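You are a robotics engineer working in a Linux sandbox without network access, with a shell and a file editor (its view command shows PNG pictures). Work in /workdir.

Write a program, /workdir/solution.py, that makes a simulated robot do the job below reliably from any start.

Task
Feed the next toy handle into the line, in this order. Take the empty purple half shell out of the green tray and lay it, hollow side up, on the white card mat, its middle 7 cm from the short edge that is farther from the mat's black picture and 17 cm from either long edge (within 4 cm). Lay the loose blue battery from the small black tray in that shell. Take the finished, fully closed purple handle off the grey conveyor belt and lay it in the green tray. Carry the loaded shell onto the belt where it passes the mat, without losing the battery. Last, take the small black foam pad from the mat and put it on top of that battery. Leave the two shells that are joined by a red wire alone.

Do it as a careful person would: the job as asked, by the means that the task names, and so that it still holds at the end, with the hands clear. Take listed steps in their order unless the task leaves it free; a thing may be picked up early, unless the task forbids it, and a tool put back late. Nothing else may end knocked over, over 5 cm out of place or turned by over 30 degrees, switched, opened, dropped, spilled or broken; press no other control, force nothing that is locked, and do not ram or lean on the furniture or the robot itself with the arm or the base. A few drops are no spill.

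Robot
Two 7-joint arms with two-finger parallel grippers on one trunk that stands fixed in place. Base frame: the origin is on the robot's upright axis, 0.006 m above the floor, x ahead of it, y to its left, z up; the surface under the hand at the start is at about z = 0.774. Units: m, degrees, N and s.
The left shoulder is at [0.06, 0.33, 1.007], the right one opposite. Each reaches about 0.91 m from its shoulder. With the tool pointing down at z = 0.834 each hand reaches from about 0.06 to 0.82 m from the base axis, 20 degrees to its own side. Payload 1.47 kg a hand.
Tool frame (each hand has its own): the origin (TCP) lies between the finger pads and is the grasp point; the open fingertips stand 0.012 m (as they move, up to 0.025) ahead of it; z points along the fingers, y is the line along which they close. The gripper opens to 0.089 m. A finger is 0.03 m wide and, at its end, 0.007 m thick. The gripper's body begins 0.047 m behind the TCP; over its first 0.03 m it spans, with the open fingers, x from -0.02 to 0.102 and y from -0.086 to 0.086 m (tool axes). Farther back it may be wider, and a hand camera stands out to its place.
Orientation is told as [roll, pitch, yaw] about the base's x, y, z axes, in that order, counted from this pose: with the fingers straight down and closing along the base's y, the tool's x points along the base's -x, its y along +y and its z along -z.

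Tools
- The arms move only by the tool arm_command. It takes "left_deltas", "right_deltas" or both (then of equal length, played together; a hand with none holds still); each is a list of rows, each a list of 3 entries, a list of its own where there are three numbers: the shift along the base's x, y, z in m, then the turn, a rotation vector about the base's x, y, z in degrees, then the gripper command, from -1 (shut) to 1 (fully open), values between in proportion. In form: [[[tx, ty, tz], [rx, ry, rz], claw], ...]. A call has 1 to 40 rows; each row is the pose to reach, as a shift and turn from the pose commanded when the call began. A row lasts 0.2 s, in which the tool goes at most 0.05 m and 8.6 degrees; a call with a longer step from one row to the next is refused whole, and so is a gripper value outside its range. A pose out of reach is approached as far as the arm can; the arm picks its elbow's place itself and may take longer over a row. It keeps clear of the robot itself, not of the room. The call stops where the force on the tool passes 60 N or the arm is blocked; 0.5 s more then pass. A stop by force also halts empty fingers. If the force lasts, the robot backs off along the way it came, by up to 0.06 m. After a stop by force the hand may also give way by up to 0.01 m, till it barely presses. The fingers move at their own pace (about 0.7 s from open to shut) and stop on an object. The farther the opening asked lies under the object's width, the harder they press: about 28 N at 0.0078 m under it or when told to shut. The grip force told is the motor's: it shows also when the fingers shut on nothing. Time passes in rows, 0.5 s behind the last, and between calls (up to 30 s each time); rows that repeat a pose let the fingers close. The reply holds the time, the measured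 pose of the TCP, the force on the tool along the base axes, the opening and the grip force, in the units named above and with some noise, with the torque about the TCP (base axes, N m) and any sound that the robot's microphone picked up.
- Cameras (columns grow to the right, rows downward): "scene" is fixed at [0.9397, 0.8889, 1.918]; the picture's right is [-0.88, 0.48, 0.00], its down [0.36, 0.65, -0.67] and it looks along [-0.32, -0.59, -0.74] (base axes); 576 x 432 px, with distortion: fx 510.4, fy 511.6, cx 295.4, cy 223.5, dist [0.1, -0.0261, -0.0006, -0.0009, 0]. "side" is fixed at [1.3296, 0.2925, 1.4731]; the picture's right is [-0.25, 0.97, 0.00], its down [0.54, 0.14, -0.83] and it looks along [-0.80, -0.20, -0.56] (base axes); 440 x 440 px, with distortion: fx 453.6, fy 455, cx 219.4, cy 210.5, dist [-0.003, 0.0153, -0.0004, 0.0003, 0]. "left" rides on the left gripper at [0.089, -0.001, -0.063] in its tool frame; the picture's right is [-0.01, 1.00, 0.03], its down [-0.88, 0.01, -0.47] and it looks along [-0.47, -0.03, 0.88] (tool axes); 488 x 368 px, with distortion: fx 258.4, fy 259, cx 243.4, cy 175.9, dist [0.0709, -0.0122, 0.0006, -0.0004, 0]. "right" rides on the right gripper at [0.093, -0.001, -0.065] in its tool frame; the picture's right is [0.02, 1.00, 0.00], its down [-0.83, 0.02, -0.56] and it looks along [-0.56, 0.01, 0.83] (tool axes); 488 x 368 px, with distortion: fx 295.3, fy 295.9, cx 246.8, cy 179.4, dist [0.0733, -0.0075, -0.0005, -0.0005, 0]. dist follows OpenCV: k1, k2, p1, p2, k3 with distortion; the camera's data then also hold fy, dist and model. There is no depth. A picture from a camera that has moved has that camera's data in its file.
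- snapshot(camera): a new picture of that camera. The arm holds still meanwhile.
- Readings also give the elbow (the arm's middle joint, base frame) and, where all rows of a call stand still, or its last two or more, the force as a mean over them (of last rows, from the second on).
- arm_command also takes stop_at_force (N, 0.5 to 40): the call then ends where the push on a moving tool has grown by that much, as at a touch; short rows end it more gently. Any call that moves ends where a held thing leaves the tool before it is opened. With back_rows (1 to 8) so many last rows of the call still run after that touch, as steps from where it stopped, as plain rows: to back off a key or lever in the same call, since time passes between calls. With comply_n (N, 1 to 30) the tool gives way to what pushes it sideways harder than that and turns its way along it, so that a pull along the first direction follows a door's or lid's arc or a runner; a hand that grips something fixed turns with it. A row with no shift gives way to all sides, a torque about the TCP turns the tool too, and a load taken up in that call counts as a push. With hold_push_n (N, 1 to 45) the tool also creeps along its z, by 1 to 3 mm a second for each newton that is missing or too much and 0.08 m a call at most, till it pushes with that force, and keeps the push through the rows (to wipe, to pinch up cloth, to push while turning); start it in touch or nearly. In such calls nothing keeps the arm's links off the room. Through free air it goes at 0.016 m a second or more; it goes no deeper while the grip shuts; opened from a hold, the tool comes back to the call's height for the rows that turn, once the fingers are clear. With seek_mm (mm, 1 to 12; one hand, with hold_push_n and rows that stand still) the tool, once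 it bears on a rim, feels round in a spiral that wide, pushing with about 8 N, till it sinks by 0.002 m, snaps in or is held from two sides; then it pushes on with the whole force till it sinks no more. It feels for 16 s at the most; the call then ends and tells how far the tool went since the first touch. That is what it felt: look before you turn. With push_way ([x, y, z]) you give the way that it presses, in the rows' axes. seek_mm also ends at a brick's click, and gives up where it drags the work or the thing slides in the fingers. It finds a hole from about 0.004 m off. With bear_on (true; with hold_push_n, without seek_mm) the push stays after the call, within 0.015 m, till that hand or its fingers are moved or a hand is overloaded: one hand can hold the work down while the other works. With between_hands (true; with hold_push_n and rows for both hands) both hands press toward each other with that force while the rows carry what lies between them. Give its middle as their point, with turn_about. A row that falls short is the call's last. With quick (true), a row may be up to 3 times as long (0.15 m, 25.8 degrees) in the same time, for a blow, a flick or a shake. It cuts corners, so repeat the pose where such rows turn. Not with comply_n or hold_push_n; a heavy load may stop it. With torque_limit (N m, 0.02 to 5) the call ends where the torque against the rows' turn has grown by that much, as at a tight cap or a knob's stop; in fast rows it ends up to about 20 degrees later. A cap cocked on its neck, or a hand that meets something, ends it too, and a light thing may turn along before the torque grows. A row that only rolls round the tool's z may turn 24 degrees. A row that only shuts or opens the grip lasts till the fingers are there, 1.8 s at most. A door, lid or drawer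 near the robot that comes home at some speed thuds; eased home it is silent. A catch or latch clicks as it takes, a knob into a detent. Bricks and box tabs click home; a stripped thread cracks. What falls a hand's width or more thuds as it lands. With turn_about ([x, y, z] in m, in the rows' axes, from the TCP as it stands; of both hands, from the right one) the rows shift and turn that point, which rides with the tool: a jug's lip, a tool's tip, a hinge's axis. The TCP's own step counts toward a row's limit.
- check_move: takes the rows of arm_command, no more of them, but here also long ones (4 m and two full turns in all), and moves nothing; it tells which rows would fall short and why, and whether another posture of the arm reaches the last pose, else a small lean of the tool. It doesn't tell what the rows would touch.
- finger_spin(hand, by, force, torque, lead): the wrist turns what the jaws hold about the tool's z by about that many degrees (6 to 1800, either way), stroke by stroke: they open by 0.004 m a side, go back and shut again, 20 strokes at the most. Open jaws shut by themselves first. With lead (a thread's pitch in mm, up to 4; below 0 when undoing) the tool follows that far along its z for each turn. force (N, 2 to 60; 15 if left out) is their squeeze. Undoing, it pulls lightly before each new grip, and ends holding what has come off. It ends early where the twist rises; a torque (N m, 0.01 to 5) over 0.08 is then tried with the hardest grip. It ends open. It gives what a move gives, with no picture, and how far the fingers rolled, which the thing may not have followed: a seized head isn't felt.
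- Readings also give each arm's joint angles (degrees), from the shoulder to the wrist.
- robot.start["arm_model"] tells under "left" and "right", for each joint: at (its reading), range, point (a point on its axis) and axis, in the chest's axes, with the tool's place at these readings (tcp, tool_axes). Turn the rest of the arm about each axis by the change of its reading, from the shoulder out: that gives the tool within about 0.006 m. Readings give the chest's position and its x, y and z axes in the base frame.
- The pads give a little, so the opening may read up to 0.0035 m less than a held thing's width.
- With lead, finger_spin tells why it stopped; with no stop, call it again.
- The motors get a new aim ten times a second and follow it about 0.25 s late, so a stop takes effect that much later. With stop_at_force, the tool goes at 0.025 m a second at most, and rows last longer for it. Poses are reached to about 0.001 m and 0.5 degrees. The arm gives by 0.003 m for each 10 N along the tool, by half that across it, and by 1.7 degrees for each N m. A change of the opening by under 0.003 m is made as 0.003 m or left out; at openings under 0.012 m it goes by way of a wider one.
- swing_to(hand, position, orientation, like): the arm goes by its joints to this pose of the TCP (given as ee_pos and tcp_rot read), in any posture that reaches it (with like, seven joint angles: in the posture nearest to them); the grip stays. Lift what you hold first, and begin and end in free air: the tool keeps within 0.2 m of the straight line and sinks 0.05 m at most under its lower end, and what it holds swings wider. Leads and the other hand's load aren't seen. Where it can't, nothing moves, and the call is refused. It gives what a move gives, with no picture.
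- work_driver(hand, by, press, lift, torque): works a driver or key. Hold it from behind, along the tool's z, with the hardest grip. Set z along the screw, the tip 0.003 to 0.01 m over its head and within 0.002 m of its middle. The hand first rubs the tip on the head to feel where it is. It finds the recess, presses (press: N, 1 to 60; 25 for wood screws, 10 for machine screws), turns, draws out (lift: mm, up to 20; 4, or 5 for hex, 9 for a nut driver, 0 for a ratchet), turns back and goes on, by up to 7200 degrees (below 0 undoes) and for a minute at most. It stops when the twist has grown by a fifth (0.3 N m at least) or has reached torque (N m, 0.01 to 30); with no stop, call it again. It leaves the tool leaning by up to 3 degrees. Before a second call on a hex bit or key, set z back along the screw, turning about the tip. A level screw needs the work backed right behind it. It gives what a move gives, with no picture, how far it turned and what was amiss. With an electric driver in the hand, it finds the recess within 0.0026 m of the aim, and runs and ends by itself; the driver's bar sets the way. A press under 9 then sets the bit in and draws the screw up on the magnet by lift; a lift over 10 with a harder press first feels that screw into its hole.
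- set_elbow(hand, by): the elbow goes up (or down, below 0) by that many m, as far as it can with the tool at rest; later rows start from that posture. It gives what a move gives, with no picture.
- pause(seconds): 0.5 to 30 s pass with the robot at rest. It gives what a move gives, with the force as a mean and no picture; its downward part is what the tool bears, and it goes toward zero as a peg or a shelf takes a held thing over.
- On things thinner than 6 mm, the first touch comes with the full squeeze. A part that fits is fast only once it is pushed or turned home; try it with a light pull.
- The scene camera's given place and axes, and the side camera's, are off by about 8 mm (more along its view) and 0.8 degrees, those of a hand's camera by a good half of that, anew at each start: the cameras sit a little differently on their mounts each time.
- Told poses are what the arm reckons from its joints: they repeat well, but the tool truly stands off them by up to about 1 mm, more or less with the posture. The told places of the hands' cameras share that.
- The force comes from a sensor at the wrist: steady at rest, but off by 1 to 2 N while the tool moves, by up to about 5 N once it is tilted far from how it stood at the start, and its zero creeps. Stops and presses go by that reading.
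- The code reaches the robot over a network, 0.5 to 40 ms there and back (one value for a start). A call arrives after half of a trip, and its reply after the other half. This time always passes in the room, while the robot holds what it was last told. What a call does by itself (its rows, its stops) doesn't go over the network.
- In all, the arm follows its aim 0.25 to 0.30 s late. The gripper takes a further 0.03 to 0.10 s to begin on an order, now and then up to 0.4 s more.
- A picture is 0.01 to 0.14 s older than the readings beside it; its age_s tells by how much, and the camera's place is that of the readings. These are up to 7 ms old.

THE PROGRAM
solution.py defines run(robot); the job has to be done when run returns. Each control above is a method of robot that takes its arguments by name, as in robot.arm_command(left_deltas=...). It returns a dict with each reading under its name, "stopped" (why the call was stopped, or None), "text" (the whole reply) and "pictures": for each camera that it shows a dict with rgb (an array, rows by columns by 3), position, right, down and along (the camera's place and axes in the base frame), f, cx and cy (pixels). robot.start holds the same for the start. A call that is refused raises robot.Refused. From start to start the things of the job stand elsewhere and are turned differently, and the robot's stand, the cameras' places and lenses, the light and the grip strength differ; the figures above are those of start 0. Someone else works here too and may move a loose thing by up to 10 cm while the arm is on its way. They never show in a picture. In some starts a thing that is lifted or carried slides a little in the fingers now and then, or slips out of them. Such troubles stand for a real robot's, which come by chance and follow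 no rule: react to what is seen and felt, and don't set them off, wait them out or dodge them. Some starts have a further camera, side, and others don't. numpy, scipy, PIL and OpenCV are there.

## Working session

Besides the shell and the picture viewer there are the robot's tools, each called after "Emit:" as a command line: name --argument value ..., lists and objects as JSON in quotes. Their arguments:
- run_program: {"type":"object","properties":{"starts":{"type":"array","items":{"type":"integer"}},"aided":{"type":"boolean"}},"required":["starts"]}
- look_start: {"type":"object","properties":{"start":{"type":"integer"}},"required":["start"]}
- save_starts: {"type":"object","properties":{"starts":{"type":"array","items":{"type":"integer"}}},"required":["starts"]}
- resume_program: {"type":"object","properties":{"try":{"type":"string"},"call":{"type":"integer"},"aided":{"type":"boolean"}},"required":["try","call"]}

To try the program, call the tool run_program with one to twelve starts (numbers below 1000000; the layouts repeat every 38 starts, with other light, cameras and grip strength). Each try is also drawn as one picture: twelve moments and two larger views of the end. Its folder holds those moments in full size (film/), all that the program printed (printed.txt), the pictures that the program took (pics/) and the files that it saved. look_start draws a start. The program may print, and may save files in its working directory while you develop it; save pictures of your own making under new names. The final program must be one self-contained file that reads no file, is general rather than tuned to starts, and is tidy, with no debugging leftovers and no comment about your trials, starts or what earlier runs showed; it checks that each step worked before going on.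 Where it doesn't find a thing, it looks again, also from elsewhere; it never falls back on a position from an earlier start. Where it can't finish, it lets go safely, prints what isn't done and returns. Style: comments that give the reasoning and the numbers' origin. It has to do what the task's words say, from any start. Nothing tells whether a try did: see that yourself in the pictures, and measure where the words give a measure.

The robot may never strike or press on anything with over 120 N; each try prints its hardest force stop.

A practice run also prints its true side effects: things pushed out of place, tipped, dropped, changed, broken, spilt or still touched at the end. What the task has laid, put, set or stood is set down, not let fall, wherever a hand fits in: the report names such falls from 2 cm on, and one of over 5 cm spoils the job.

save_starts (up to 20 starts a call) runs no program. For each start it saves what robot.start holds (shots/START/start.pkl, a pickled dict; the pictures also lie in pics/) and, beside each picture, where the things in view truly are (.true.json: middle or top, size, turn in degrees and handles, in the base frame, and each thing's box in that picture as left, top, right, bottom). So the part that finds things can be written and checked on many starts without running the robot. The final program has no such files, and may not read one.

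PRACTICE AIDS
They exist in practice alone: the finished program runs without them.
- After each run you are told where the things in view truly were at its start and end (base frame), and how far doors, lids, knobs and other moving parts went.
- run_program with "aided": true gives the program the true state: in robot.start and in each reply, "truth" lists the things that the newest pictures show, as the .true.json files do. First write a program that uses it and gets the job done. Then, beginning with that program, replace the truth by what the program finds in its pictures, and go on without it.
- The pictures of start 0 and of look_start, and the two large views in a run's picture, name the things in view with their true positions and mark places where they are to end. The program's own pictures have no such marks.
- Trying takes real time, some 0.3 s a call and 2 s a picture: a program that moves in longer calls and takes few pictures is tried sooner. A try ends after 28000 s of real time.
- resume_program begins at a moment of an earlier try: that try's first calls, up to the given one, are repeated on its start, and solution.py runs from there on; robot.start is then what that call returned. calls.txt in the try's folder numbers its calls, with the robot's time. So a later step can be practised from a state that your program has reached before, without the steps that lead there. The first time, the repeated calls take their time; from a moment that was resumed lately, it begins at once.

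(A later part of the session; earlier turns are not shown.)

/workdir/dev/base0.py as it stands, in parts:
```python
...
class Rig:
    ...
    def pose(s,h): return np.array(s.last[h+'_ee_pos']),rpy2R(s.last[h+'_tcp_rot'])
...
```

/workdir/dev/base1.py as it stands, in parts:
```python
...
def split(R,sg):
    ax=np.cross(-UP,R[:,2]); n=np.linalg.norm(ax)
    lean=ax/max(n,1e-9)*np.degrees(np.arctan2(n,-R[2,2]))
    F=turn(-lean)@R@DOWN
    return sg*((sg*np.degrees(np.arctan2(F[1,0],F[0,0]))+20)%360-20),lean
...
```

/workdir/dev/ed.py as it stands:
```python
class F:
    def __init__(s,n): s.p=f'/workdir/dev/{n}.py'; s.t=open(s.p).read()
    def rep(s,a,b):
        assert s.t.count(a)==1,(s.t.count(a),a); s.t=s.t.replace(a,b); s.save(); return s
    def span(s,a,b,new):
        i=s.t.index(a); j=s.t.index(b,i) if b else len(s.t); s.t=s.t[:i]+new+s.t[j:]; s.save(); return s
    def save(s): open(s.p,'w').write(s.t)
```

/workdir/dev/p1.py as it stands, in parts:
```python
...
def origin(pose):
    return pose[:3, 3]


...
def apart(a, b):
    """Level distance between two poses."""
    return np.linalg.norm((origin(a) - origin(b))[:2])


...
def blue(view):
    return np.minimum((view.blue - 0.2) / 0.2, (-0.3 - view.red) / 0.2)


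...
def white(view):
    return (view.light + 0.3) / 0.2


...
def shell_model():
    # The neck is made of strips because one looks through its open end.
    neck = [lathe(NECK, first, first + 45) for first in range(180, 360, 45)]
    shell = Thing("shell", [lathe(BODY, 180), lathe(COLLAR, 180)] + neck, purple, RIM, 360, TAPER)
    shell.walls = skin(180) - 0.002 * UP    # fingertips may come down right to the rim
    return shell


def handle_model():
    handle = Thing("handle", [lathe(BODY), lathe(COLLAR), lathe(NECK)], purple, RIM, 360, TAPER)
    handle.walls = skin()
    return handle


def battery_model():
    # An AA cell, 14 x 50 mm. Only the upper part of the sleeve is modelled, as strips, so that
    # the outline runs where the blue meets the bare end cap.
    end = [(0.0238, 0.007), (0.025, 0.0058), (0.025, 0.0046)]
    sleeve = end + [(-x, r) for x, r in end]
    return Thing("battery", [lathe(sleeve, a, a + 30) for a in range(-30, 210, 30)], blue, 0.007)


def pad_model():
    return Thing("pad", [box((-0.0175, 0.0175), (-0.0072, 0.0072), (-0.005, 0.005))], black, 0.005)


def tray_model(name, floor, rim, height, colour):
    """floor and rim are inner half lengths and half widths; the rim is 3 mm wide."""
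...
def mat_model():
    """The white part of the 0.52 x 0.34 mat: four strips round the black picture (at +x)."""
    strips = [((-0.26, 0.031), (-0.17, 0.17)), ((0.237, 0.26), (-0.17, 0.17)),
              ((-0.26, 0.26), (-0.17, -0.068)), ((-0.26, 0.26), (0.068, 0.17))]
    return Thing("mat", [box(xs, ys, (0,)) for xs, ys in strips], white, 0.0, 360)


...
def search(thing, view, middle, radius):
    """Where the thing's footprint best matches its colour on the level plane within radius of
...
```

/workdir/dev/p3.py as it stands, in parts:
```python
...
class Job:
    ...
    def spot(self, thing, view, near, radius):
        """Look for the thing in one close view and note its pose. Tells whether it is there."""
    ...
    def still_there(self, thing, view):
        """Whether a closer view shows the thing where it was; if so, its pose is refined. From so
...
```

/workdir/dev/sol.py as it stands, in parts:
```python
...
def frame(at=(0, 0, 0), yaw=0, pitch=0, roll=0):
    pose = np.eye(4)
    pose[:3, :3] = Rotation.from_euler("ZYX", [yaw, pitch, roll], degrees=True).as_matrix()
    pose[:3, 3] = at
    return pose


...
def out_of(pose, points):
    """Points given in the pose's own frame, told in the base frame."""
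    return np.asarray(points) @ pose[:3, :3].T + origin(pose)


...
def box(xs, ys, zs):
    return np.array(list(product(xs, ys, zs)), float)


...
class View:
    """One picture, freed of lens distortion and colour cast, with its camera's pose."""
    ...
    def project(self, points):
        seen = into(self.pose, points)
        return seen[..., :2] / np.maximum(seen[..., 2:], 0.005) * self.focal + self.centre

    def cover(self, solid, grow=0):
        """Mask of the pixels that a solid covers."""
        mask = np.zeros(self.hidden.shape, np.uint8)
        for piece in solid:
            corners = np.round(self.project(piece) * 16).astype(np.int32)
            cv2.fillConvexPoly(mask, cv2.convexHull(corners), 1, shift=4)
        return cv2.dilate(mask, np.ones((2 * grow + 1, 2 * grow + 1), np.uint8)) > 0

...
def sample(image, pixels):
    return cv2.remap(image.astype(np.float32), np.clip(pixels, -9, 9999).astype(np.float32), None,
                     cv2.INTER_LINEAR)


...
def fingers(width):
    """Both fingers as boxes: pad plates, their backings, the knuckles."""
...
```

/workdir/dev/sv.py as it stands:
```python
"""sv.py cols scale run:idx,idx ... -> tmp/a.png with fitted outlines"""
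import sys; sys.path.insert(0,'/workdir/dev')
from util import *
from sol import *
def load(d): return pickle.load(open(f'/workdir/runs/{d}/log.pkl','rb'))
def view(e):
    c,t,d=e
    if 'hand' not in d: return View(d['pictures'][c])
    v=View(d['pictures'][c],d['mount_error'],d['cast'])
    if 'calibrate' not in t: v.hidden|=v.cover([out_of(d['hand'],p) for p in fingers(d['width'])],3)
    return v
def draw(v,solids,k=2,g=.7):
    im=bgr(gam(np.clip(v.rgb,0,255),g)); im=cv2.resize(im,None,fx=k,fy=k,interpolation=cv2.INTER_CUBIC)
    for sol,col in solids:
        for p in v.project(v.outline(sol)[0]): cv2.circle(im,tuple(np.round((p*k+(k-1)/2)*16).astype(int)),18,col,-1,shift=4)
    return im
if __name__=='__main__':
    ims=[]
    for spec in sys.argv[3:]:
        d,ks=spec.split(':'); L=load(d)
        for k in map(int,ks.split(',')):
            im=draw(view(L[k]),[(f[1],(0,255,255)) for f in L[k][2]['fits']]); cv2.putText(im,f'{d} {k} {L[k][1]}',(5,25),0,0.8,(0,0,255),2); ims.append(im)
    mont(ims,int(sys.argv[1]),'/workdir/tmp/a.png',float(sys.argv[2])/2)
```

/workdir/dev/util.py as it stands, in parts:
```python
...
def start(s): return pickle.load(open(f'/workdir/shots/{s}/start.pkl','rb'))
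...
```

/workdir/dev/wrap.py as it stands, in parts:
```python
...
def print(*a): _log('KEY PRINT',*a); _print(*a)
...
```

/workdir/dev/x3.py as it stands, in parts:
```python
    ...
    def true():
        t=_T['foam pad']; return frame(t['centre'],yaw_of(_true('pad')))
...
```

View /workdir/tmp/a.png

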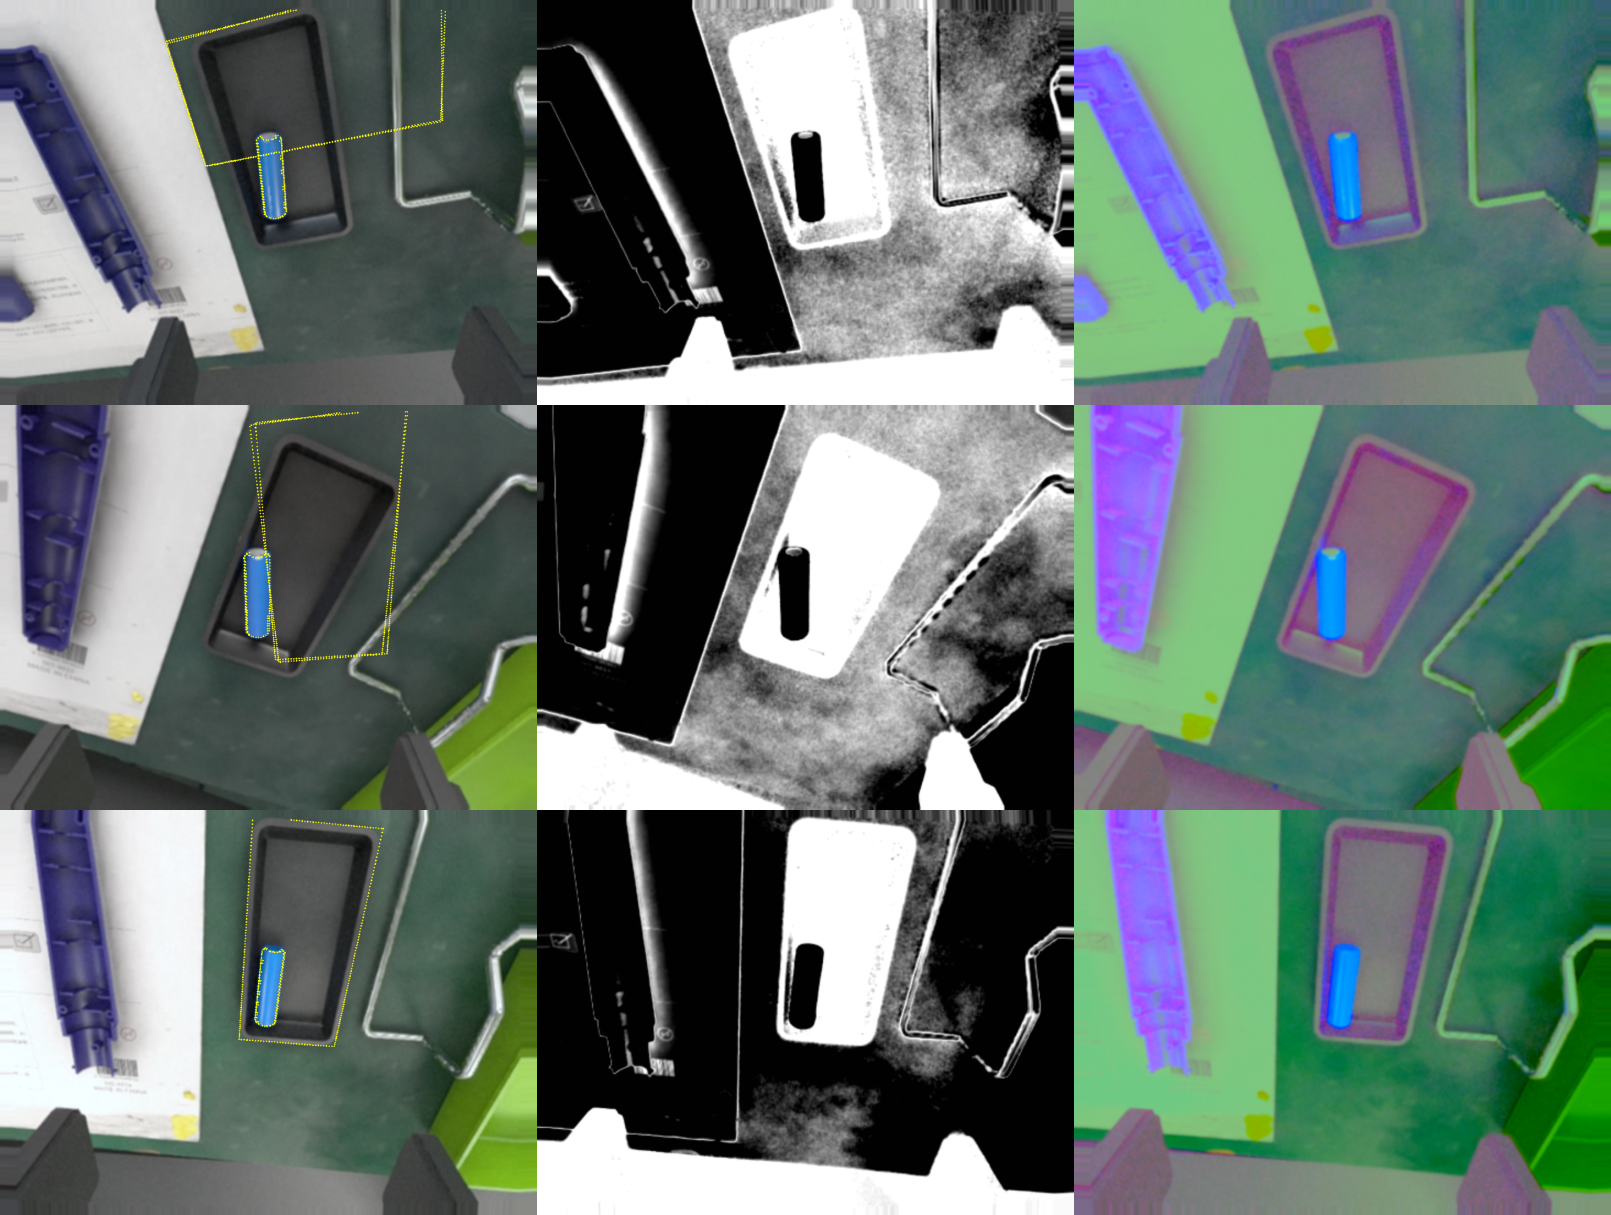

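```bash
cd /workdir && r=029_start3812; n=$(grep -n 'STEP survey' runs/$r/log.txt | cut -d: -f1); dev/lg $r $((n+1)),$((n+30)) 110 | grep -E 'snap|fit|search|KEY'; cat > tmp/q1.py <<'EOF'
"""fit shares and search matches by kind of look"""
import sys,glob,re,collections,numpy as np
R=collections.defaultdict(list)
for pat in sys.argv[1:]:
  for d in sorted(glob.glob(f'/workdir/runs/{pat}_*')):
    best={}
    for l in open(d+'/log.txt'):
        w=l.split()
        if l.startswith('snap'): k=w[1]; tag=(w[3].split('/')[-1] if 'wide_views' not in w[3] else 'wide'+w[2][0].replace('r','l')) if len(w)>3 else ''
        m=re.match(r' +(fit|search|ribs|block) ([a-z ]*?|\d) ?(?:q )?(\d\.\d+)',l)
        if m: key=(m[1],m[2].strip(),tag,k); best[key]=max(best.get(key,0),float(m[3]))
    for key,v in best.items(): R[key[:3]].append((round(v,2),d[-4:]+':'+key[3]))
for k,v in sorted(R.items()):
    v.sort()
    if k[0]=='ribs': print(k,[x for x in v if x[0]<.07][-2:],[x for x in v if x[0]>=.07][:2])
    else: print(*k,len(v),'med',v[len(v)//2][0],*['%s@%s'%x for x in v[:3]])
EOF
python3 tmp/q1.py 018 020 024 029
```

```text
snap 9 right shell_to_mat/find/wide_views/look
 search shell .69 [ .411 -.354] .32 [ .497 -.358] .26 [ .321 -.354]
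snap 10 right shell_to_mat/find/look
 search shell .74 [ .418 -.358] .29 [ .508 -.358] .28 [ .332 -.354]
 fit shell q .81 [ .411 -.3561 .8062] [176.7 -2.4 -.1]
 search green tray .73 [ .413 -.298] .28 [ .533 -.306] .17 [ .309 -.234]
 fit green tray q .98 [ .4292 -.2984 .832 ] [176.7 -.1 .3]
snap 11 right shell_to_mat/bring_shell/draw_shell/hover
 fit shell q .49 [ .4108 -.3552 .8061] [176.6 -2.3 -. ]
KEY PRINT Trying again: the shell isn't where it was seen
snap 12 right shell_to_mat/find/look
 search shell .75 [ .411 -.356] .30 [ .501 -.356] .24 [ .325 -.349]
 fit shell q .89 [ .4111 -.356 .8059] [176.7 -2.4 -.1]
 search green tray .73 [ .413 -.298] .28 [ .533 -.306] .18 [ .309 -.234]
 fit green tray q .98 [ .4293 -.2982 .8321] [176.7 -.1 .3]
snap 13 right shell_to_mat/bring_shell/draw_shell/hover
 fit shell q .67 [ .4113 -.3547 .8058] [176.6 -2.3 .1]
block 1 hover 31 med 0.47 0.25@3809:31 0.26@2006:33 0.26@3811:35
block 1 look 28 med 0.28 0.18@1001:32 0.18@2009:35 0.18@3813:35
block 1 widel 57 med 0.36 0.24@2006:53 0.27@2006:75 0.28@2006:107
block 2 look 61 med 0.28 0.17@2006:138 0.17@2006:143 0.17@2006:83
fit battery home_in 24 med 0.87 0.64@2009:20 0.66@2010:20 0.66@3813:20
fit battery hover 81 med 0.96 0.89@2009:17 0.9@2009:19 0.91@2011:18
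fit battery look 182 med 0.96 0@3812:20 0@3812:23 0@3812:26
fit battery place_on 5 med 0.88 0.79@1001:18 0.88@1000:23 0.88@1002:20
fit black tray look 81 med 0.88 0.11@3815:28 0.14@3815:25 0.15@3815:31
fit fingertips calibrate 64 med 0.71 0.64@3805:4 0.64@3811:4 0.65@1001:6
fit green tray home_in 22 med 0.98 0.73@3807:25 0.79@3813:25 0.79@3819:25
fit green tray look 126 med 0.97 0.66@3816:8 0.68@2009:12 0.74@2009:10
fit handle home_in 16 med 0.93 0.71@3805:25 0.8@1005:25 0.88@3803:25
fit handle hover 41 med 0.95 0.83@3818:23 0.85@3803:24 0.86@2006:24
fit handle look 78 med 0.98 0.47@1002:25 0.47@1002:27 0.48@1002:30
fit mat look 64 med 0.85 0.7@3807:3 0.75@1002:3 0.76@1003:3
fit pad home_in 17 med 0.61 0@2008:34 0.36@3806:36 0.38@3808:32
fit pad look 36 med 0.98 0.14@3808:33 0.31@1003:33 0.34@2006:104
fit pad place_on 5 med 0.75 0.72@1001:31 0.73@1000:36 0.75@1002:49
fit shell home_in 47 med 0.96 0.7@3818:33 0.72@3803:34 0.74@3817:34
fit shell hover 92 med 0.82 0.49@3812:11 0.55@3814:11 0.57@3819:13
fit shell look 234 med 0.92 0.71@3803:12 0.76@3806:23 0.78@2008:12
fit shell place_on 10 med 0.97 0.69@1004:31 0.93@1000:36 0.95@1001:31
('ribs', '', 'look') [(0.03, '3816:27'), (0.03, '3817:26')] [(0.12, '3815:14'), (0.13, '3819:14')]
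search battery look 166 med 0.63 0.43@2006:27 0.43@2008:27 0.44@2008:29
search battery widel 32 med 0.53 0.42@3810:15 0.44@1005:15 0.44@2010:15
search black tray look 81 med 0.56 0.38@3818:16 0.41@3807:16 0.41@3807:18
search green tray look 126 med 0.75 0.56@3813:12 0.6@1004:10 0.62@2008:10
search green tray wides 32 med 0.63 0.42@3812:7 0.43@2010:7 0.43@2011:7
search handle look 78 med 0.65 0.55@3805:26 0.57@3814:26 0.58@3817:26
search handle widel 4 med 0.63 0.58@1002:34 0.62@1002:38 0.63@1002:31
search handle wides 31 med 0.75 0.42@1002:26 0.6@3818:21 0.65@1001:20
search mat look 64 med 0.67 0.6@2006:5 0.61@3817:3 0.62@1003:3
search mat wides 32 med 0.66 0.57@1000:2 0.59@3814:2 0.6@2011:2
search shell look 234 med 0.8 0.61@3814:35 0.63@1000:37 0.64@2012:37
search shell widel 32 med 0.75 0.64@3814:9 0.65@3818:9 0.69@2011:10
```

Emit:
save_starts --starts '[100,101,102,103,104,105,106,107,108,109,110,111,112,113,114,115,116,117,118,119]'

```text
shots/100: start.pkl, pics/000_scene.true.json, pics/000_right.true.json, pics/000_left.true.json, pics/000_side.true.json
shots/101: start.pkl, pics/000_scene.true.json, pics/000_right.true.json, pics/000_left.true.json, pics/000_side.true.json
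shots/102: start.pkl, pics/000_scene.true.json, pics/000_right.true.json, pics/000_left.true.json, pics/000_side.true.json
shots/103: start.pkl, pics/000_scene.true.json, pics/000_right.true.json, pics/000_left.true.json, pics/000_side.true.json
shots/104: start.pkl, pics/000_scene.true.json, pics/000_right.true.json, pics/000_left.true.json, pics/000_side.true.json
shots/105: start.pkl, pics/000_scene.true.json, pics/000_right.true.json, pics/000_left.true.json, pics/000_side.true.json
shots/106: start.pkl, pics/000_scene.true.json, pics/000_right.true.json, pics/000_left.true.json, pics/000_side.true.json
shots/107: start.pkl, pics/000_scene.true.json, pics/000_right.true.json, pics/000_left.true.json, pics/000_side.true.json
shots/108: start.pkl, pics/000_scene.true.json, pics/000_right.true.json, pics/000_left.true.json, pics/000_side.true.json
shots/109: start.pkl, pics/000_scene.true.json, pics/000_right.true.json, pics/000_left.true.json, pics/000_side.true.json
shots/110: start.pkl, pics/000_scene.true.json, pics/000_right.true.json, pics/000_left.true.json, pics/000_side.true.json
shots/111: start.pkl, pics/000_scene.true.json, pics/000_right.true.json, pics/000_left.true.json, pics/000_side.true.json
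shots/112: start.pkl, pics/000_scene.true.json, pics/000_right.true.json, pics/000_left.true.json, pics/000_side.true.json
shots/113: start.pkl, pics/000_scene.true.json, pics/000_right.true.json, pics/000_left.true.json, pics/000_side.true.json
shots/114: start.pkl, pics/000_scene.true.json, pics/000_right.true.json, pics/000_left.true.json, pics/000_side.true.json
shots/115: start.pkl, pics/000_scene.true.json, pics/000_right.true.json, pics/000_left.true.json, pics/000_side.true.json
shots/116: start.pkl, pics/000_scene.true.json, pics/000_right.true.json, pics/000_left.true.json, pics/000_side.true.json
shots/117: start.pkl, pics/000_scene.true.json, pics/000_right.true.json, pics/000_left.true.json, pics/000_side.true.json
shots/118: start.pkl, pics/000_scene.true.json, pics/000_right.true.json, pics/000_left.true.json, pics/000_side.true.json
shots/119: start.pkl, pics/000_scene.true.json, pics/000_right.true.json, pics/000_left.true.json, pics/000_side.true.json
```

Emit:
save_starts --starts '[120,121,122,123,124,125,126,127,128,129,130,131,132,133,134,135,136,137,138,139]'

```text
shots/120: start.pkl, pics/000_scene.true.json, pics/000_right.true.json, pics/000_left.true.json, pics/000_side.true.json
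shots/121: start.pkl, pics/000_scene.true.json, pics/000_right.true.json, pics/000_left.true.json, pics/000_side.true.json
shots/122: start.pkl, pics/000_scene.true.json, pics/000_right.true.json, pics/000_left.true.json, pics/000_side.true.json
shots/123: start.pkl, pics/000_scene.true.json, pics/000_right.true.json, pics/000_left.true.json, pics/000_side.true.json
shots/124: start.pkl, pics/000_scene.true.json, pics/000_right.true.json, pics/000_left.true.json, pics/000_side.true.json
shots/125: start.pkl, pics/000_scene.true.json, pics/000_right.true.json, pics/000_left.true.json, pics/000_side.true.json
shots/126: start.pkl, pics/000_scene.true.json, pics/000_right.true.json, pics/000_left.true.json, pics/000_side.true.json
shots/127: start.pkl, pics/000_scene.true.json, pics/000_right.true.json, pics/000_left.true.json, pics/000_side.true.json
shots/128: start.pkl, pics/000_scene.true.json, pics/000_right.true.json, pics/000_left.true.json, pics/000_side.true.json
shots/129: start.pkl, pics/000_scene.true.json, pics/000_right.true.json, pics/000_left.true.json, pics/000_side.true.json
shots/130: start.pkl, pics/000_scene.true.json, pics/000_right.true.json, pics/000_left.true.json, pics/000_side.true.json
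shots/131: start.pkl, pics/000_scene.true.json, pics/000_right.true.json, pics/000_left.true.json, pics/000_side.true.json
shots/132: start.pkl, pics/000_scene.true.json, pics/000_right.true.json, pics/000_left.true.json, pics/000_side.true.json
shots/133: start.pkl, pics/000_scene.true.json, pics/000_right.true.json, pics/000_left.true.json, pics/000_side.true.json
shots/134: start.pkl, pics/000_scene.true.json, pics/000_right.true.json, pics/000_left.true.json, pics/000_side.true.json
shots/135: start.pkl, pics/000_scene.true.json, pics/000_right.true.json, pics/000_left.true.json, pics/000_side.true.json
shots/136: start.pkl, pics/000_scene.true.json, pics/000_right.true.json, pics/000_left.true.json, pics/000_side.true.json
shots/137: start.pkl, pics/000_scene.true.json, pics/000_right.true.json, pics/000_left.true.json, pics/000_side.true.json
shots/138: start.pkl, pics/000_scene.true.json, pics/000_right.true.json, pics/000_left.true.json, pics/000_side.true.json
shots/139: start.pkl, pics/000_scene.true.json, pics/000_right.true.json, pics/000_left.true.json, pics/000_side.true.json
```

```bash
cd /workdir && cat > tmp/c1.py <<'EOF'
import sys,glob,json,pickle,collections; sys.path.insert(0,'/workdir/dev')
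from sol import *
R=collections.defaultdict(list)
def truth(d):
    T={}
    for f in glob.glob(d+'/pics/*.true.json'):
        J=json.load(open(f)); J=J if isinstance(J,list) else J.get('things',J)
        for t in J: T[t['name']+('_top' if 'top' in t else '')]=t
    return T
if __name__=='__main__':
  for d in sorted(glob.glob('/workdir/shots/*'),key=lambda s:int(s.split('/')[-1])):
    T=truth(d); S=pickle.load(open(d+'/start.pkl','rb')); m=T['card mat_top']; M=frame(m['top'],m['yaw']%180)
    ax=lambda n,l:out_of(frame(T[n]['centre'],T[n]['yaw']+90),box(np.linspace(-l,l,9),(0,),(0,)))
    P={'mat':out_of(M,box((-.22,-.19,-.16),(-.05,0,.05),(0,))),'bench':out_of(M,box((-.29,-.31,-.33),(.11,.12,.13),(0,))),'shell':ax('spare back shell',.05),'handle':ax('finished handle number eleven',.05),
       'tray':np.array(T['shell tray_top']['top'])+box((-.03,0,.03),(-.015,0,.015),(0,)),'belt':out_of(M,box((0,.05,.1),(-.25,-.28,-.31),(0,)))}
    for c,p in S['pictures'].items():
        v=View(p); ok=lambda k:(sample(~v.hidden,v.project(P[k])[None])>.99).all()
        if c in('left','right'):
            h=frame(S[c+'_ee_pos'],180); v.hidden|=v.cover([out_of(h,q) for q in fingers(.089)],3)
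        for k in P:
            if ok(k): R[k,'hand' if c in('left','right') else c].append([np.median(sample(a,v.project(P[k])[None])) for a in(v.blue,v.red,v.light)])
  for k,v in sorted(R.items()): print(k,len(v),*[n+str(np.percentile(np.array(v)[:,i],[0,5,50,95,100]).round(2)) for i,n in enumerate('BRL')])
EOF
python3 tmp/c1.py | sed -E 's/ +/ /g'; cd dev; python3 sv.py 3 1.1 029_start3812:11 029_start3814:11 029_start3819:13
```

```text
('belt', 'hand') 34 B[-0.09 -0.05 0.04 0.13 0.16] R[-0.14 -0.13 -0.06 0.03 0.04] L[-0.53 -0.51 -0.33 -0.17 -0.12]
('belt', 'scene') 78 B[-0.08 -0.03 0.06 0.14 0.18] R[-0.23 -0.17 -0.07 -0. 0.03] L[-0.74 -0.66 -0.56 -0.31 -0.15]
('belt', 'side') 78 B[-0.06 -0.01 0.07 0.17 0.24] R[-0.2 -0.15 -0.09 -0.02 0.06] L[-0.74 -0.69 -0.58 -0.42 -0.37]
('bench', 'hand') 38 B[-0.26 -0.24 -0.14 -0.04 0. ] R[-0.46 -0.39 -0.24 -0.15 -0.13] L[-1.62 -1.54 -1.42 -1.22 -1.12]
('bench', 'scene') 78 B[-0.32 -0.25 -0.12 -0.01 0.02] R[-0.39 -0.33 -0.23 -0.11 0.08] L[-1.75 -1.51 -1.35 -1.09 -0.37]
('bench', 'side') 78 B[-0.23 -0.21 -0.1 0.01 0.13] R[-0.38 -0.34 -0.21 -0.06 0.01] L[-1.69 -1.55 -1.29 -1.11 0. ]
('handle', 'hand') 96 B[0. 0.05 0.36 0.77 0.81] R[-0.16 -0.09 0.01 0.09 0.12] L[-1.65 -1.49 -0.94 -0.44 -0.24]
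('handle', 'scene') 78 B[0.04 0.14 0.61 0.85 0.94] R[-0.14 -0.08 0.02 0.13 0.16] L[-1.61 -1.4 -1.11 -0.79 -0.66]
('handle', 'side') 78 B[0.05 0.21 0.56 0.85 0.9 ] R[-0.1 -0.09 0.03 0.11 0.21] L[-1.55 -1.34 -1.1 -0.87 -0.53]
('mat', 'hand') 80 B[-0.12 -0.06 0. 0.1 0.11] R[-0.11 -0.06 0.01 0.09 0.11] L[-0.08 -0.06 -0.01 0.01 0.03]
('mat', 'scene') 78 B[-0.09 -0.07 0. 0.07 0.09] R[-0.09 -0.05 0.01 0.08 0.13] L[-0.04 -0.01 0.04 0.13 0.2 ]
('mat', 'side') 78 B[-0.11 -0.07 0.01 0.1 0.13] R[-0.08 -0.05 0.02 0.09 0.16] L[-0.07 -0.01 0.04 0.11 0.18]
('shell', 'hand') 43 B[0.21 0.27 0.4 0.64 0.71] R[-0.1 -0.08 0.02 0.08 0.11] L[-1.98 -1.87 -1.51 -1.14 -1.04]
('shell', 'scene') 78 B[-1.6 -1.16 0.42 0.75 0.9 ] R[-0.43 -0.38 -0.04 0.1 0.14] L[-2.15 -1.84 -1.57 -1.04 -0.72]
('shell', 'side') 78 B[-1.54 -1.11 0.41 0.74 0.8 ] R[-0.41 -0.4 -0.03 0.1 0.19] L[-2.02 -1.93 -1.6 -1.07 -0.74]
('tray', 'hand') 49 B[-1.45 -1.35 -0.95 -0.71 -0.69] R[-0.51 -0.42 -0.32 -0.24 -0.21] L[-1.01 -0.97 -0.76 -0.55 -0.47]
('tray', 'scene') 78 B[-1.59 -1.38 -1.04 -0.68 -0.57] R[-0.47 -0.44 -0.34 -0.23 -0.16] L[-1.13 -1. -0.79 -0.55 -0.48]
('tray', 'side') 78 B[-1.57 -1.4 -0.97 -0.58 -0.49] R[-0.47 -0.44 -0.33 -0.23 -0.11] L[-1.09 -1.04 -0.8 -0.51 -0.36]
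```

View /workdir/tmp/a.png

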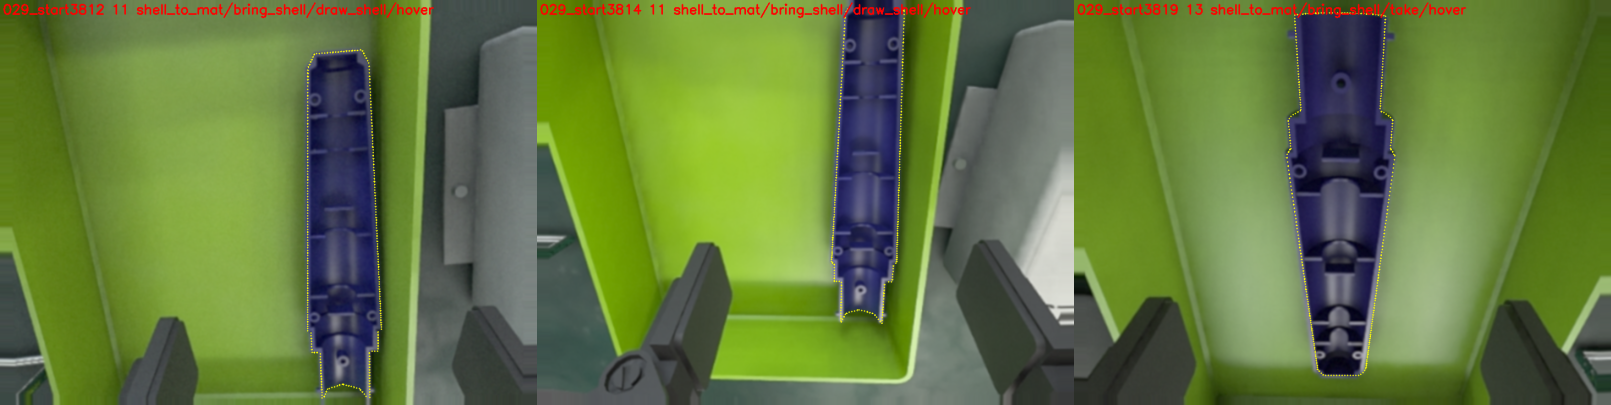

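```bash
cd /workdir && cat > tmp/c2.py <<'EOF'
"""offline check of all finders: fixed views of saved starts, and logged hand views"""
import sys,glob,json,pickle,collections; sys.path.insert(0,'/workdir/dev'); sys.path.insert(0,'/workdir/tmp')
from sv import *
from c1 import truth
cv2.setNumThreads(1)
def job():
    j=Job.__new__(Job); j.level=j.belt_level=.774; j.mat,j.pad=mat_model(),pad_model(); j.shell,j.handle,j.battery=shell_model(),handle_model(),battery_model()
    j.tray=tray_model("green tray",(0.117,0.077),(0.123,0.083),0.043,green); j.dish=tray_model("black tray",(0.055,0.0235),(0.0605,0.029),0.016,globals().get('black_on_bench',black)); j.wired=np.zeros((0,3)); return j
def fixed(d):
    out=[]; T=truth(d); S=pickle.load(open(d+'/start.pkl','rb')); j=job(); z=T['card mat_top']['top'][2]
    for c in('scene',):
        v=View(S['pictures'][c])
        for th,at,mid,r in((j.mat,T['card mat_top']['top'],(.5,0,.774),.6),(j.tray,T['shell tray_top']['top'],(.5,0,z+.043),.6),(j.handle,T['finished handle number eleven']['centre'],(*T['finished handle number eleven']['centre'][:2],z+.017),.1)):
            m,p=search(th,v,np.array(mid),r)[0]; out.append((('fixed',th.name),m,np.linalg.norm((origin(p)-at)[:2])*1e3,d[-3:]))
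    return out
def hand(d):
    out=[]; d=d.split('/')[-1]; seen=collections.Counter()
    for k,e in enumerate(load(d)):
        c,tag,x=e
        if 'hand' not in x or x['load']: continue
        for n in {f[0] for f in x['fits']}-{'pad','fingertips'}:
            if n=='battery' and 'in_shell' in tag: continue
            _,_,q,P=max((f for f in x['fits'] if f[0]==n),key=lambda f:f[2]); kind=tag.split('/')[-1]; seen[n,kind,tag.split('/')[0]]+=1
            if seen[n,kind,tag.split('/')[0]]>2 or (q<.48 and n!='black tray') or (n=='handle' and q<.6): continue
            j=job(); j.level,j.belt_level=x['level'],x['belt_level']; j.mat.pose=x['poses']['mat'] if n!='mat' else None; th=[t for t in vars(j).values() if getattr(t,'name','')==n][0]; v=view(e)
            if np.ndim(x['cast'])==0: h=v.hidden; v=View(x['pictures'][c]); v.hidden=h
            Q=[0]; import sol; f0=sol.fit
            def f(*a): r=f0(*a); Q.append(r[1]); return r
            sol.fit=f
            if kind=='hover': th.pose=x['poses'][n]; j.still_there(th,v)
            elif n=='black tray': j.spot(th,v,[f for f in x['fits'] if f[0]=='battery'][-1][3],.06)
            else: th.pose=P; j.spot(th,v,P,.13)
            sol.fit=f0; out.append(((kind,n),max(Q),apart(th.pose,P)*1e3 if th.pose is not None else 999,f'{d[-4:]}:{k}'))
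    return out
if __name__=='__main__':
    from multiprocessing import Pool
    R=collections.defaultdict(list)
    with Pool(2) as p:
        for o in p.map(fixed,glob.glob('/workdir/shots/*'))+p.map(hand,[d for pat in sys.argv[1:] for d in glob.glob(f'/workdir/runs/{pat}_*')]):
            for k,*r in o: R[k].append(r)
    for k,v in sorted(R.items()):
        v.sort(); w=sorted(v,key=lambda r:-r[1]); print(*k,len(v),'med %.2f'%v[len(v)//2][0],*['%.2f@%s'%(r[0],r[2]) for r in v[:3]],'| off med %.1f'%w[len(w)//2][1],*['%.1f@%s'%(r[1],r[2]) for r in w[:5]])
EOF
time python3 tmp/c2.py 017 018 020 024 029
cd dev; python3 - <<'EOF'
from ed import F
p=F('p1')
p.span('# They use log ratios','def blue(','''# They use log ratios to the green channel, which the exposure hardly changes. Typical ratios
# (blue, red): purple plastic (0.7, 0), battery sleeve (0.6, -0.7), green tray (-1.2, -0.35), bench
# (-0.15, -0.25), belt (0.05, -0.1), mat (0, 0). Glare can halve them; the borders allow for that.

def purple(view):
    """Includes blue, so that a battery is no hole in the shell that it lies in."""
    return (view.blue - 0.25) / 0.15


''')
p.rep("(-0.65 - view.blue) / 0.3","(-0.45 - view.blue) / 0.2")
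p.rep('''def dark(view):''','''def black_on_bench(view):
    """The bench may be as dark as the black tray and hardly green, so the border is set between
    the two as this view shows them. Includes blue, so that the battery is no hole in its tray."""
    bench, tray = np.percentile(view.red[(view.light < -0.8) & (np.abs(view.blue) < 0.4)], (35, 92))
    less_green = 3 * (view.red - (bench + tray) / 2) / max(tray - bench, 0.1)
    return np.maximum(np.minimum((-0.5 - view.light) / 0.3, less_green), blue(view))


def dark(view):''')
p.rep('''    """One picture, freed of lens distortion and colour cast, with its camera's pose."""

    def __init__(self, picture, mount_error=np.eye(4), cast=1.0):
        rgb = np.asarray(picture["rgb"], np.float32)
''','''    """One picture, freed of lens distortion and colour cast, with its camera's pose. If no cast
    is given, the picture's bright parts are taken to be white."""

    def __init__(self, picture, mount_error=np.eye(4), cast=None):
        rgb = np.asarray(picture["rgb"], np.float32)
        if cast is None:
            cast = np.median(rgb[rgb.mean(2) > 0.85 * np.percentile(rgb.mean(2), 93)], axis=0)
        self.cast = cast / cast.mean()
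''')
p.rep("0.6) / cast)","0.6) / self.cast)")
p=F('p2')
p.rep('''        paper = np.median(view.rgb[view.light > -0.15], axis=0)
''','').rep("paper / paper.mean()","view.cast").rep("np.eye(4), 1.0","np.eye(4), None")
p=F('p3')
p.rep('''        self.tray = tray_model("green tray", (0.117, 0.077), (0.123, 0.083), 0.043, green)
        self.dish = tray_model("black tray", (0.055, 0.0235), (0.0605, 0.029), 0.016, black)
''','''        self.tray = tray_model("green tray", (0.117, 0.077), (0.123, 0.083), 0.043, green)
        self.dish = tray_model("black tray", (0.055, 0.0235), (0.0605, 0.029), 0.016,
                               black_on_bench)
''')
F('sv').rep("d['mount_error'],d['cast'])","d['mount_error'],d['cast'] if np.ndim(d['cast']) else None)")
EOF
cd ..; dev/mk wrap; python3 tmp/c2.py 017 018 020 024 029
```

```text
fixed green tray 78 med 0.67 0.39@/26 0.42@135 0.44@138 | off med 18.1 87.5@104 64.0@s/0 60.8@133 51.5@134 50.3@102
fixed handle 78 med 0.62 0.45@110 0.46@/23 0.47@127 | off med 13.5 52.9@/13 42.3@127 41.8@117 35.5@/15 30.2@109
fixed mat 78 med 0.65 0.52@/30 0.53@100 0.58@126 | off med 19.1 66.6@100 44.8@105 42.2@/33 41.5@104 39.1@s/8
hover battery 77 med 0.96 0.76@rt22:35 0.81@rt22:38 0.89@2009:17 | off med 0.0 0.0@2010:19 0.0@2011:18 0.0@3803:19 0.0@2009:19 0.0@rt19:19
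hover handle 41 med 0.95 0.83@3818:23 0.85@rt37:24 0.85@3803:24 | off med 0.0 0.0@2009:24 0.0@1000:27 0.0@2011:25 0.0@2011:23 0.0@rt22:24
hover shell 121 med 0.82 0.49@3812:11 0.55@3814:11 0.57@rt32:13 | off med 0.0 1.0@3812:11 0.0@2007:28 0.0@rt35:13 0.0@rt13:13 0.0@rt24:13
look battery 98 med 0.97 0.82@rt24:28 0.92@rt32:24 0.92@2010:18 | off med 0.0 2.0@rt35:26 1.9@rt24:28 1.6@rt22:26 1.2@rt19:28 1.1@art0:27
look black tray 77 med 0.89 0.17@3815:19 0.20@3815:16 0.26@3812:21 | off med 0.0 999.0@3815:19 999.0@3815:16 999.0@3812:21 999.0@rt22:37 999.0@rt22:34
look green tray 166 med 0.97 0.64@3816:8 0.68@3808:24 0.68@2009:12 | off med 0.0 15.9@3808:24 7.8@3816:8 6.1@3817:10 0.2@2009:10 0.2@3805:26
look handle 76 med 0.98 0.89@rt30:25 0.91@1001:23 0.93@3808:21 | off med 0.0 0.1@2008:23 0.1@3801:23 0.1@2010:23 0.1@2012:25 0.1@3805:26
look mat 84 med 0.85 0.73@1004:3 0.75@1002:3 0.75@rt24:3 | off med 0.0 9.9@3807:3 1.3@3813:3 0.5@1004:3 0.3@3819:3 0.3@3809:3
look shell 244 med 0.92 0.68@3803:12 0.75@3806:23 0.75@3817:10 | off med 0.0 0.3@rt15:28 0.2@rt13:26 0.2@3814:21 0.2@2008:29 0.2@3803:12
1253 dev/sol.py
fixed green tray 78 med 0.67 0.50@101 0.52@/22 0.52@s/0 | off med 17.5 99.0@101 87.0@104 62.8@128 59.4@134 51.0@/24
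fixed handle 78 med 0.60 0.48@116 0.50@110 0.50@127 | off med 15.4 52.9@/13 42.3@127 41.8@117 35.5@/15 33.7@s/8
fixed mat 78 med 0.65 0.52@/30 0.53@100 0.58@126 | off med 19.1 66.6@100 44.8@105 42.2@/33 41.5@104 39.1@s/8
hover battery 77 med 0.96 0.76@rt22:35 0.81@rt22:38 0.89@2009:17 | off med 0.0 0.0@3814:19 0.0@2009:17 0.0@rt19:17 0.0@2011:18 0.0@1005:17
hover handle 41 med 0.94 0.84@3818:23 0.85@3803:24 0.85@3811:26 | off med 0.0 0.1@3803:24 0.1@rt13:22 0.1@3804:24 0.0@3810:24 0.0@3814:24
hover shell 121 med 0.84 0.55@3819:13 0.57@2011:12 0.57@2011:14 | off med 0.0 1.0@2011:12 0.5@3803:11 0.5@3818:11 0.5@art0:14 0.4@2011:14
look battery 98 med 0.97 0.82@rt24:28 0.92@rt32:24 0.92@2010:18 | off med 0.0 2.0@rt35:26 1.9@rt24:28 1.6@rt22:26 1.2@rt19:28 1.1@art0:27
look black tray 77 med 0.90 0.13@rt22:34 0.18@rt22:37 0.76@3804:18 | off med 0.0 999.0@rt22:34 999.0@rt22:37 44.5@3812:21 36.6@3812:18 22.8@3815:16
look green tray 166 med 0.97 0.64@3816:8 0.79@3814:8 0.82@3806:28 | off med 0.0 24.4@2009:12 23.9@2009:10 7.8@3816:8 2.8@3814:10 2.5@3803:10
look handle 76 med 0.98 0.92@rt30:25 0.93@3808:21 0.95@rt32:21 | off med 0.0 0.4@3805:26 0.1@2008:23 0.1@2006:26 0.1@rt22:25 0.1@3810:23
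look mat 84 med 0.85 0.73@1004:3 0.75@1002:3 0.75@rt24:3 | off med 0.0 9.9@3807:3 1.2@3813:3 0.5@1004:3 0.3@3819:3 0.3@rt24:3
look shell 244 med 0.93 0.66@3803:12 0.73@3817:10 0.74@3803:10 | off med 0.1 2.0@3803:12 1.5@rt15:34 1.2@rt35:26 0.9@3819:29 0.7@3819:35
real	0m29.608s
user	0m50.823s
sys	0m1.537s
```

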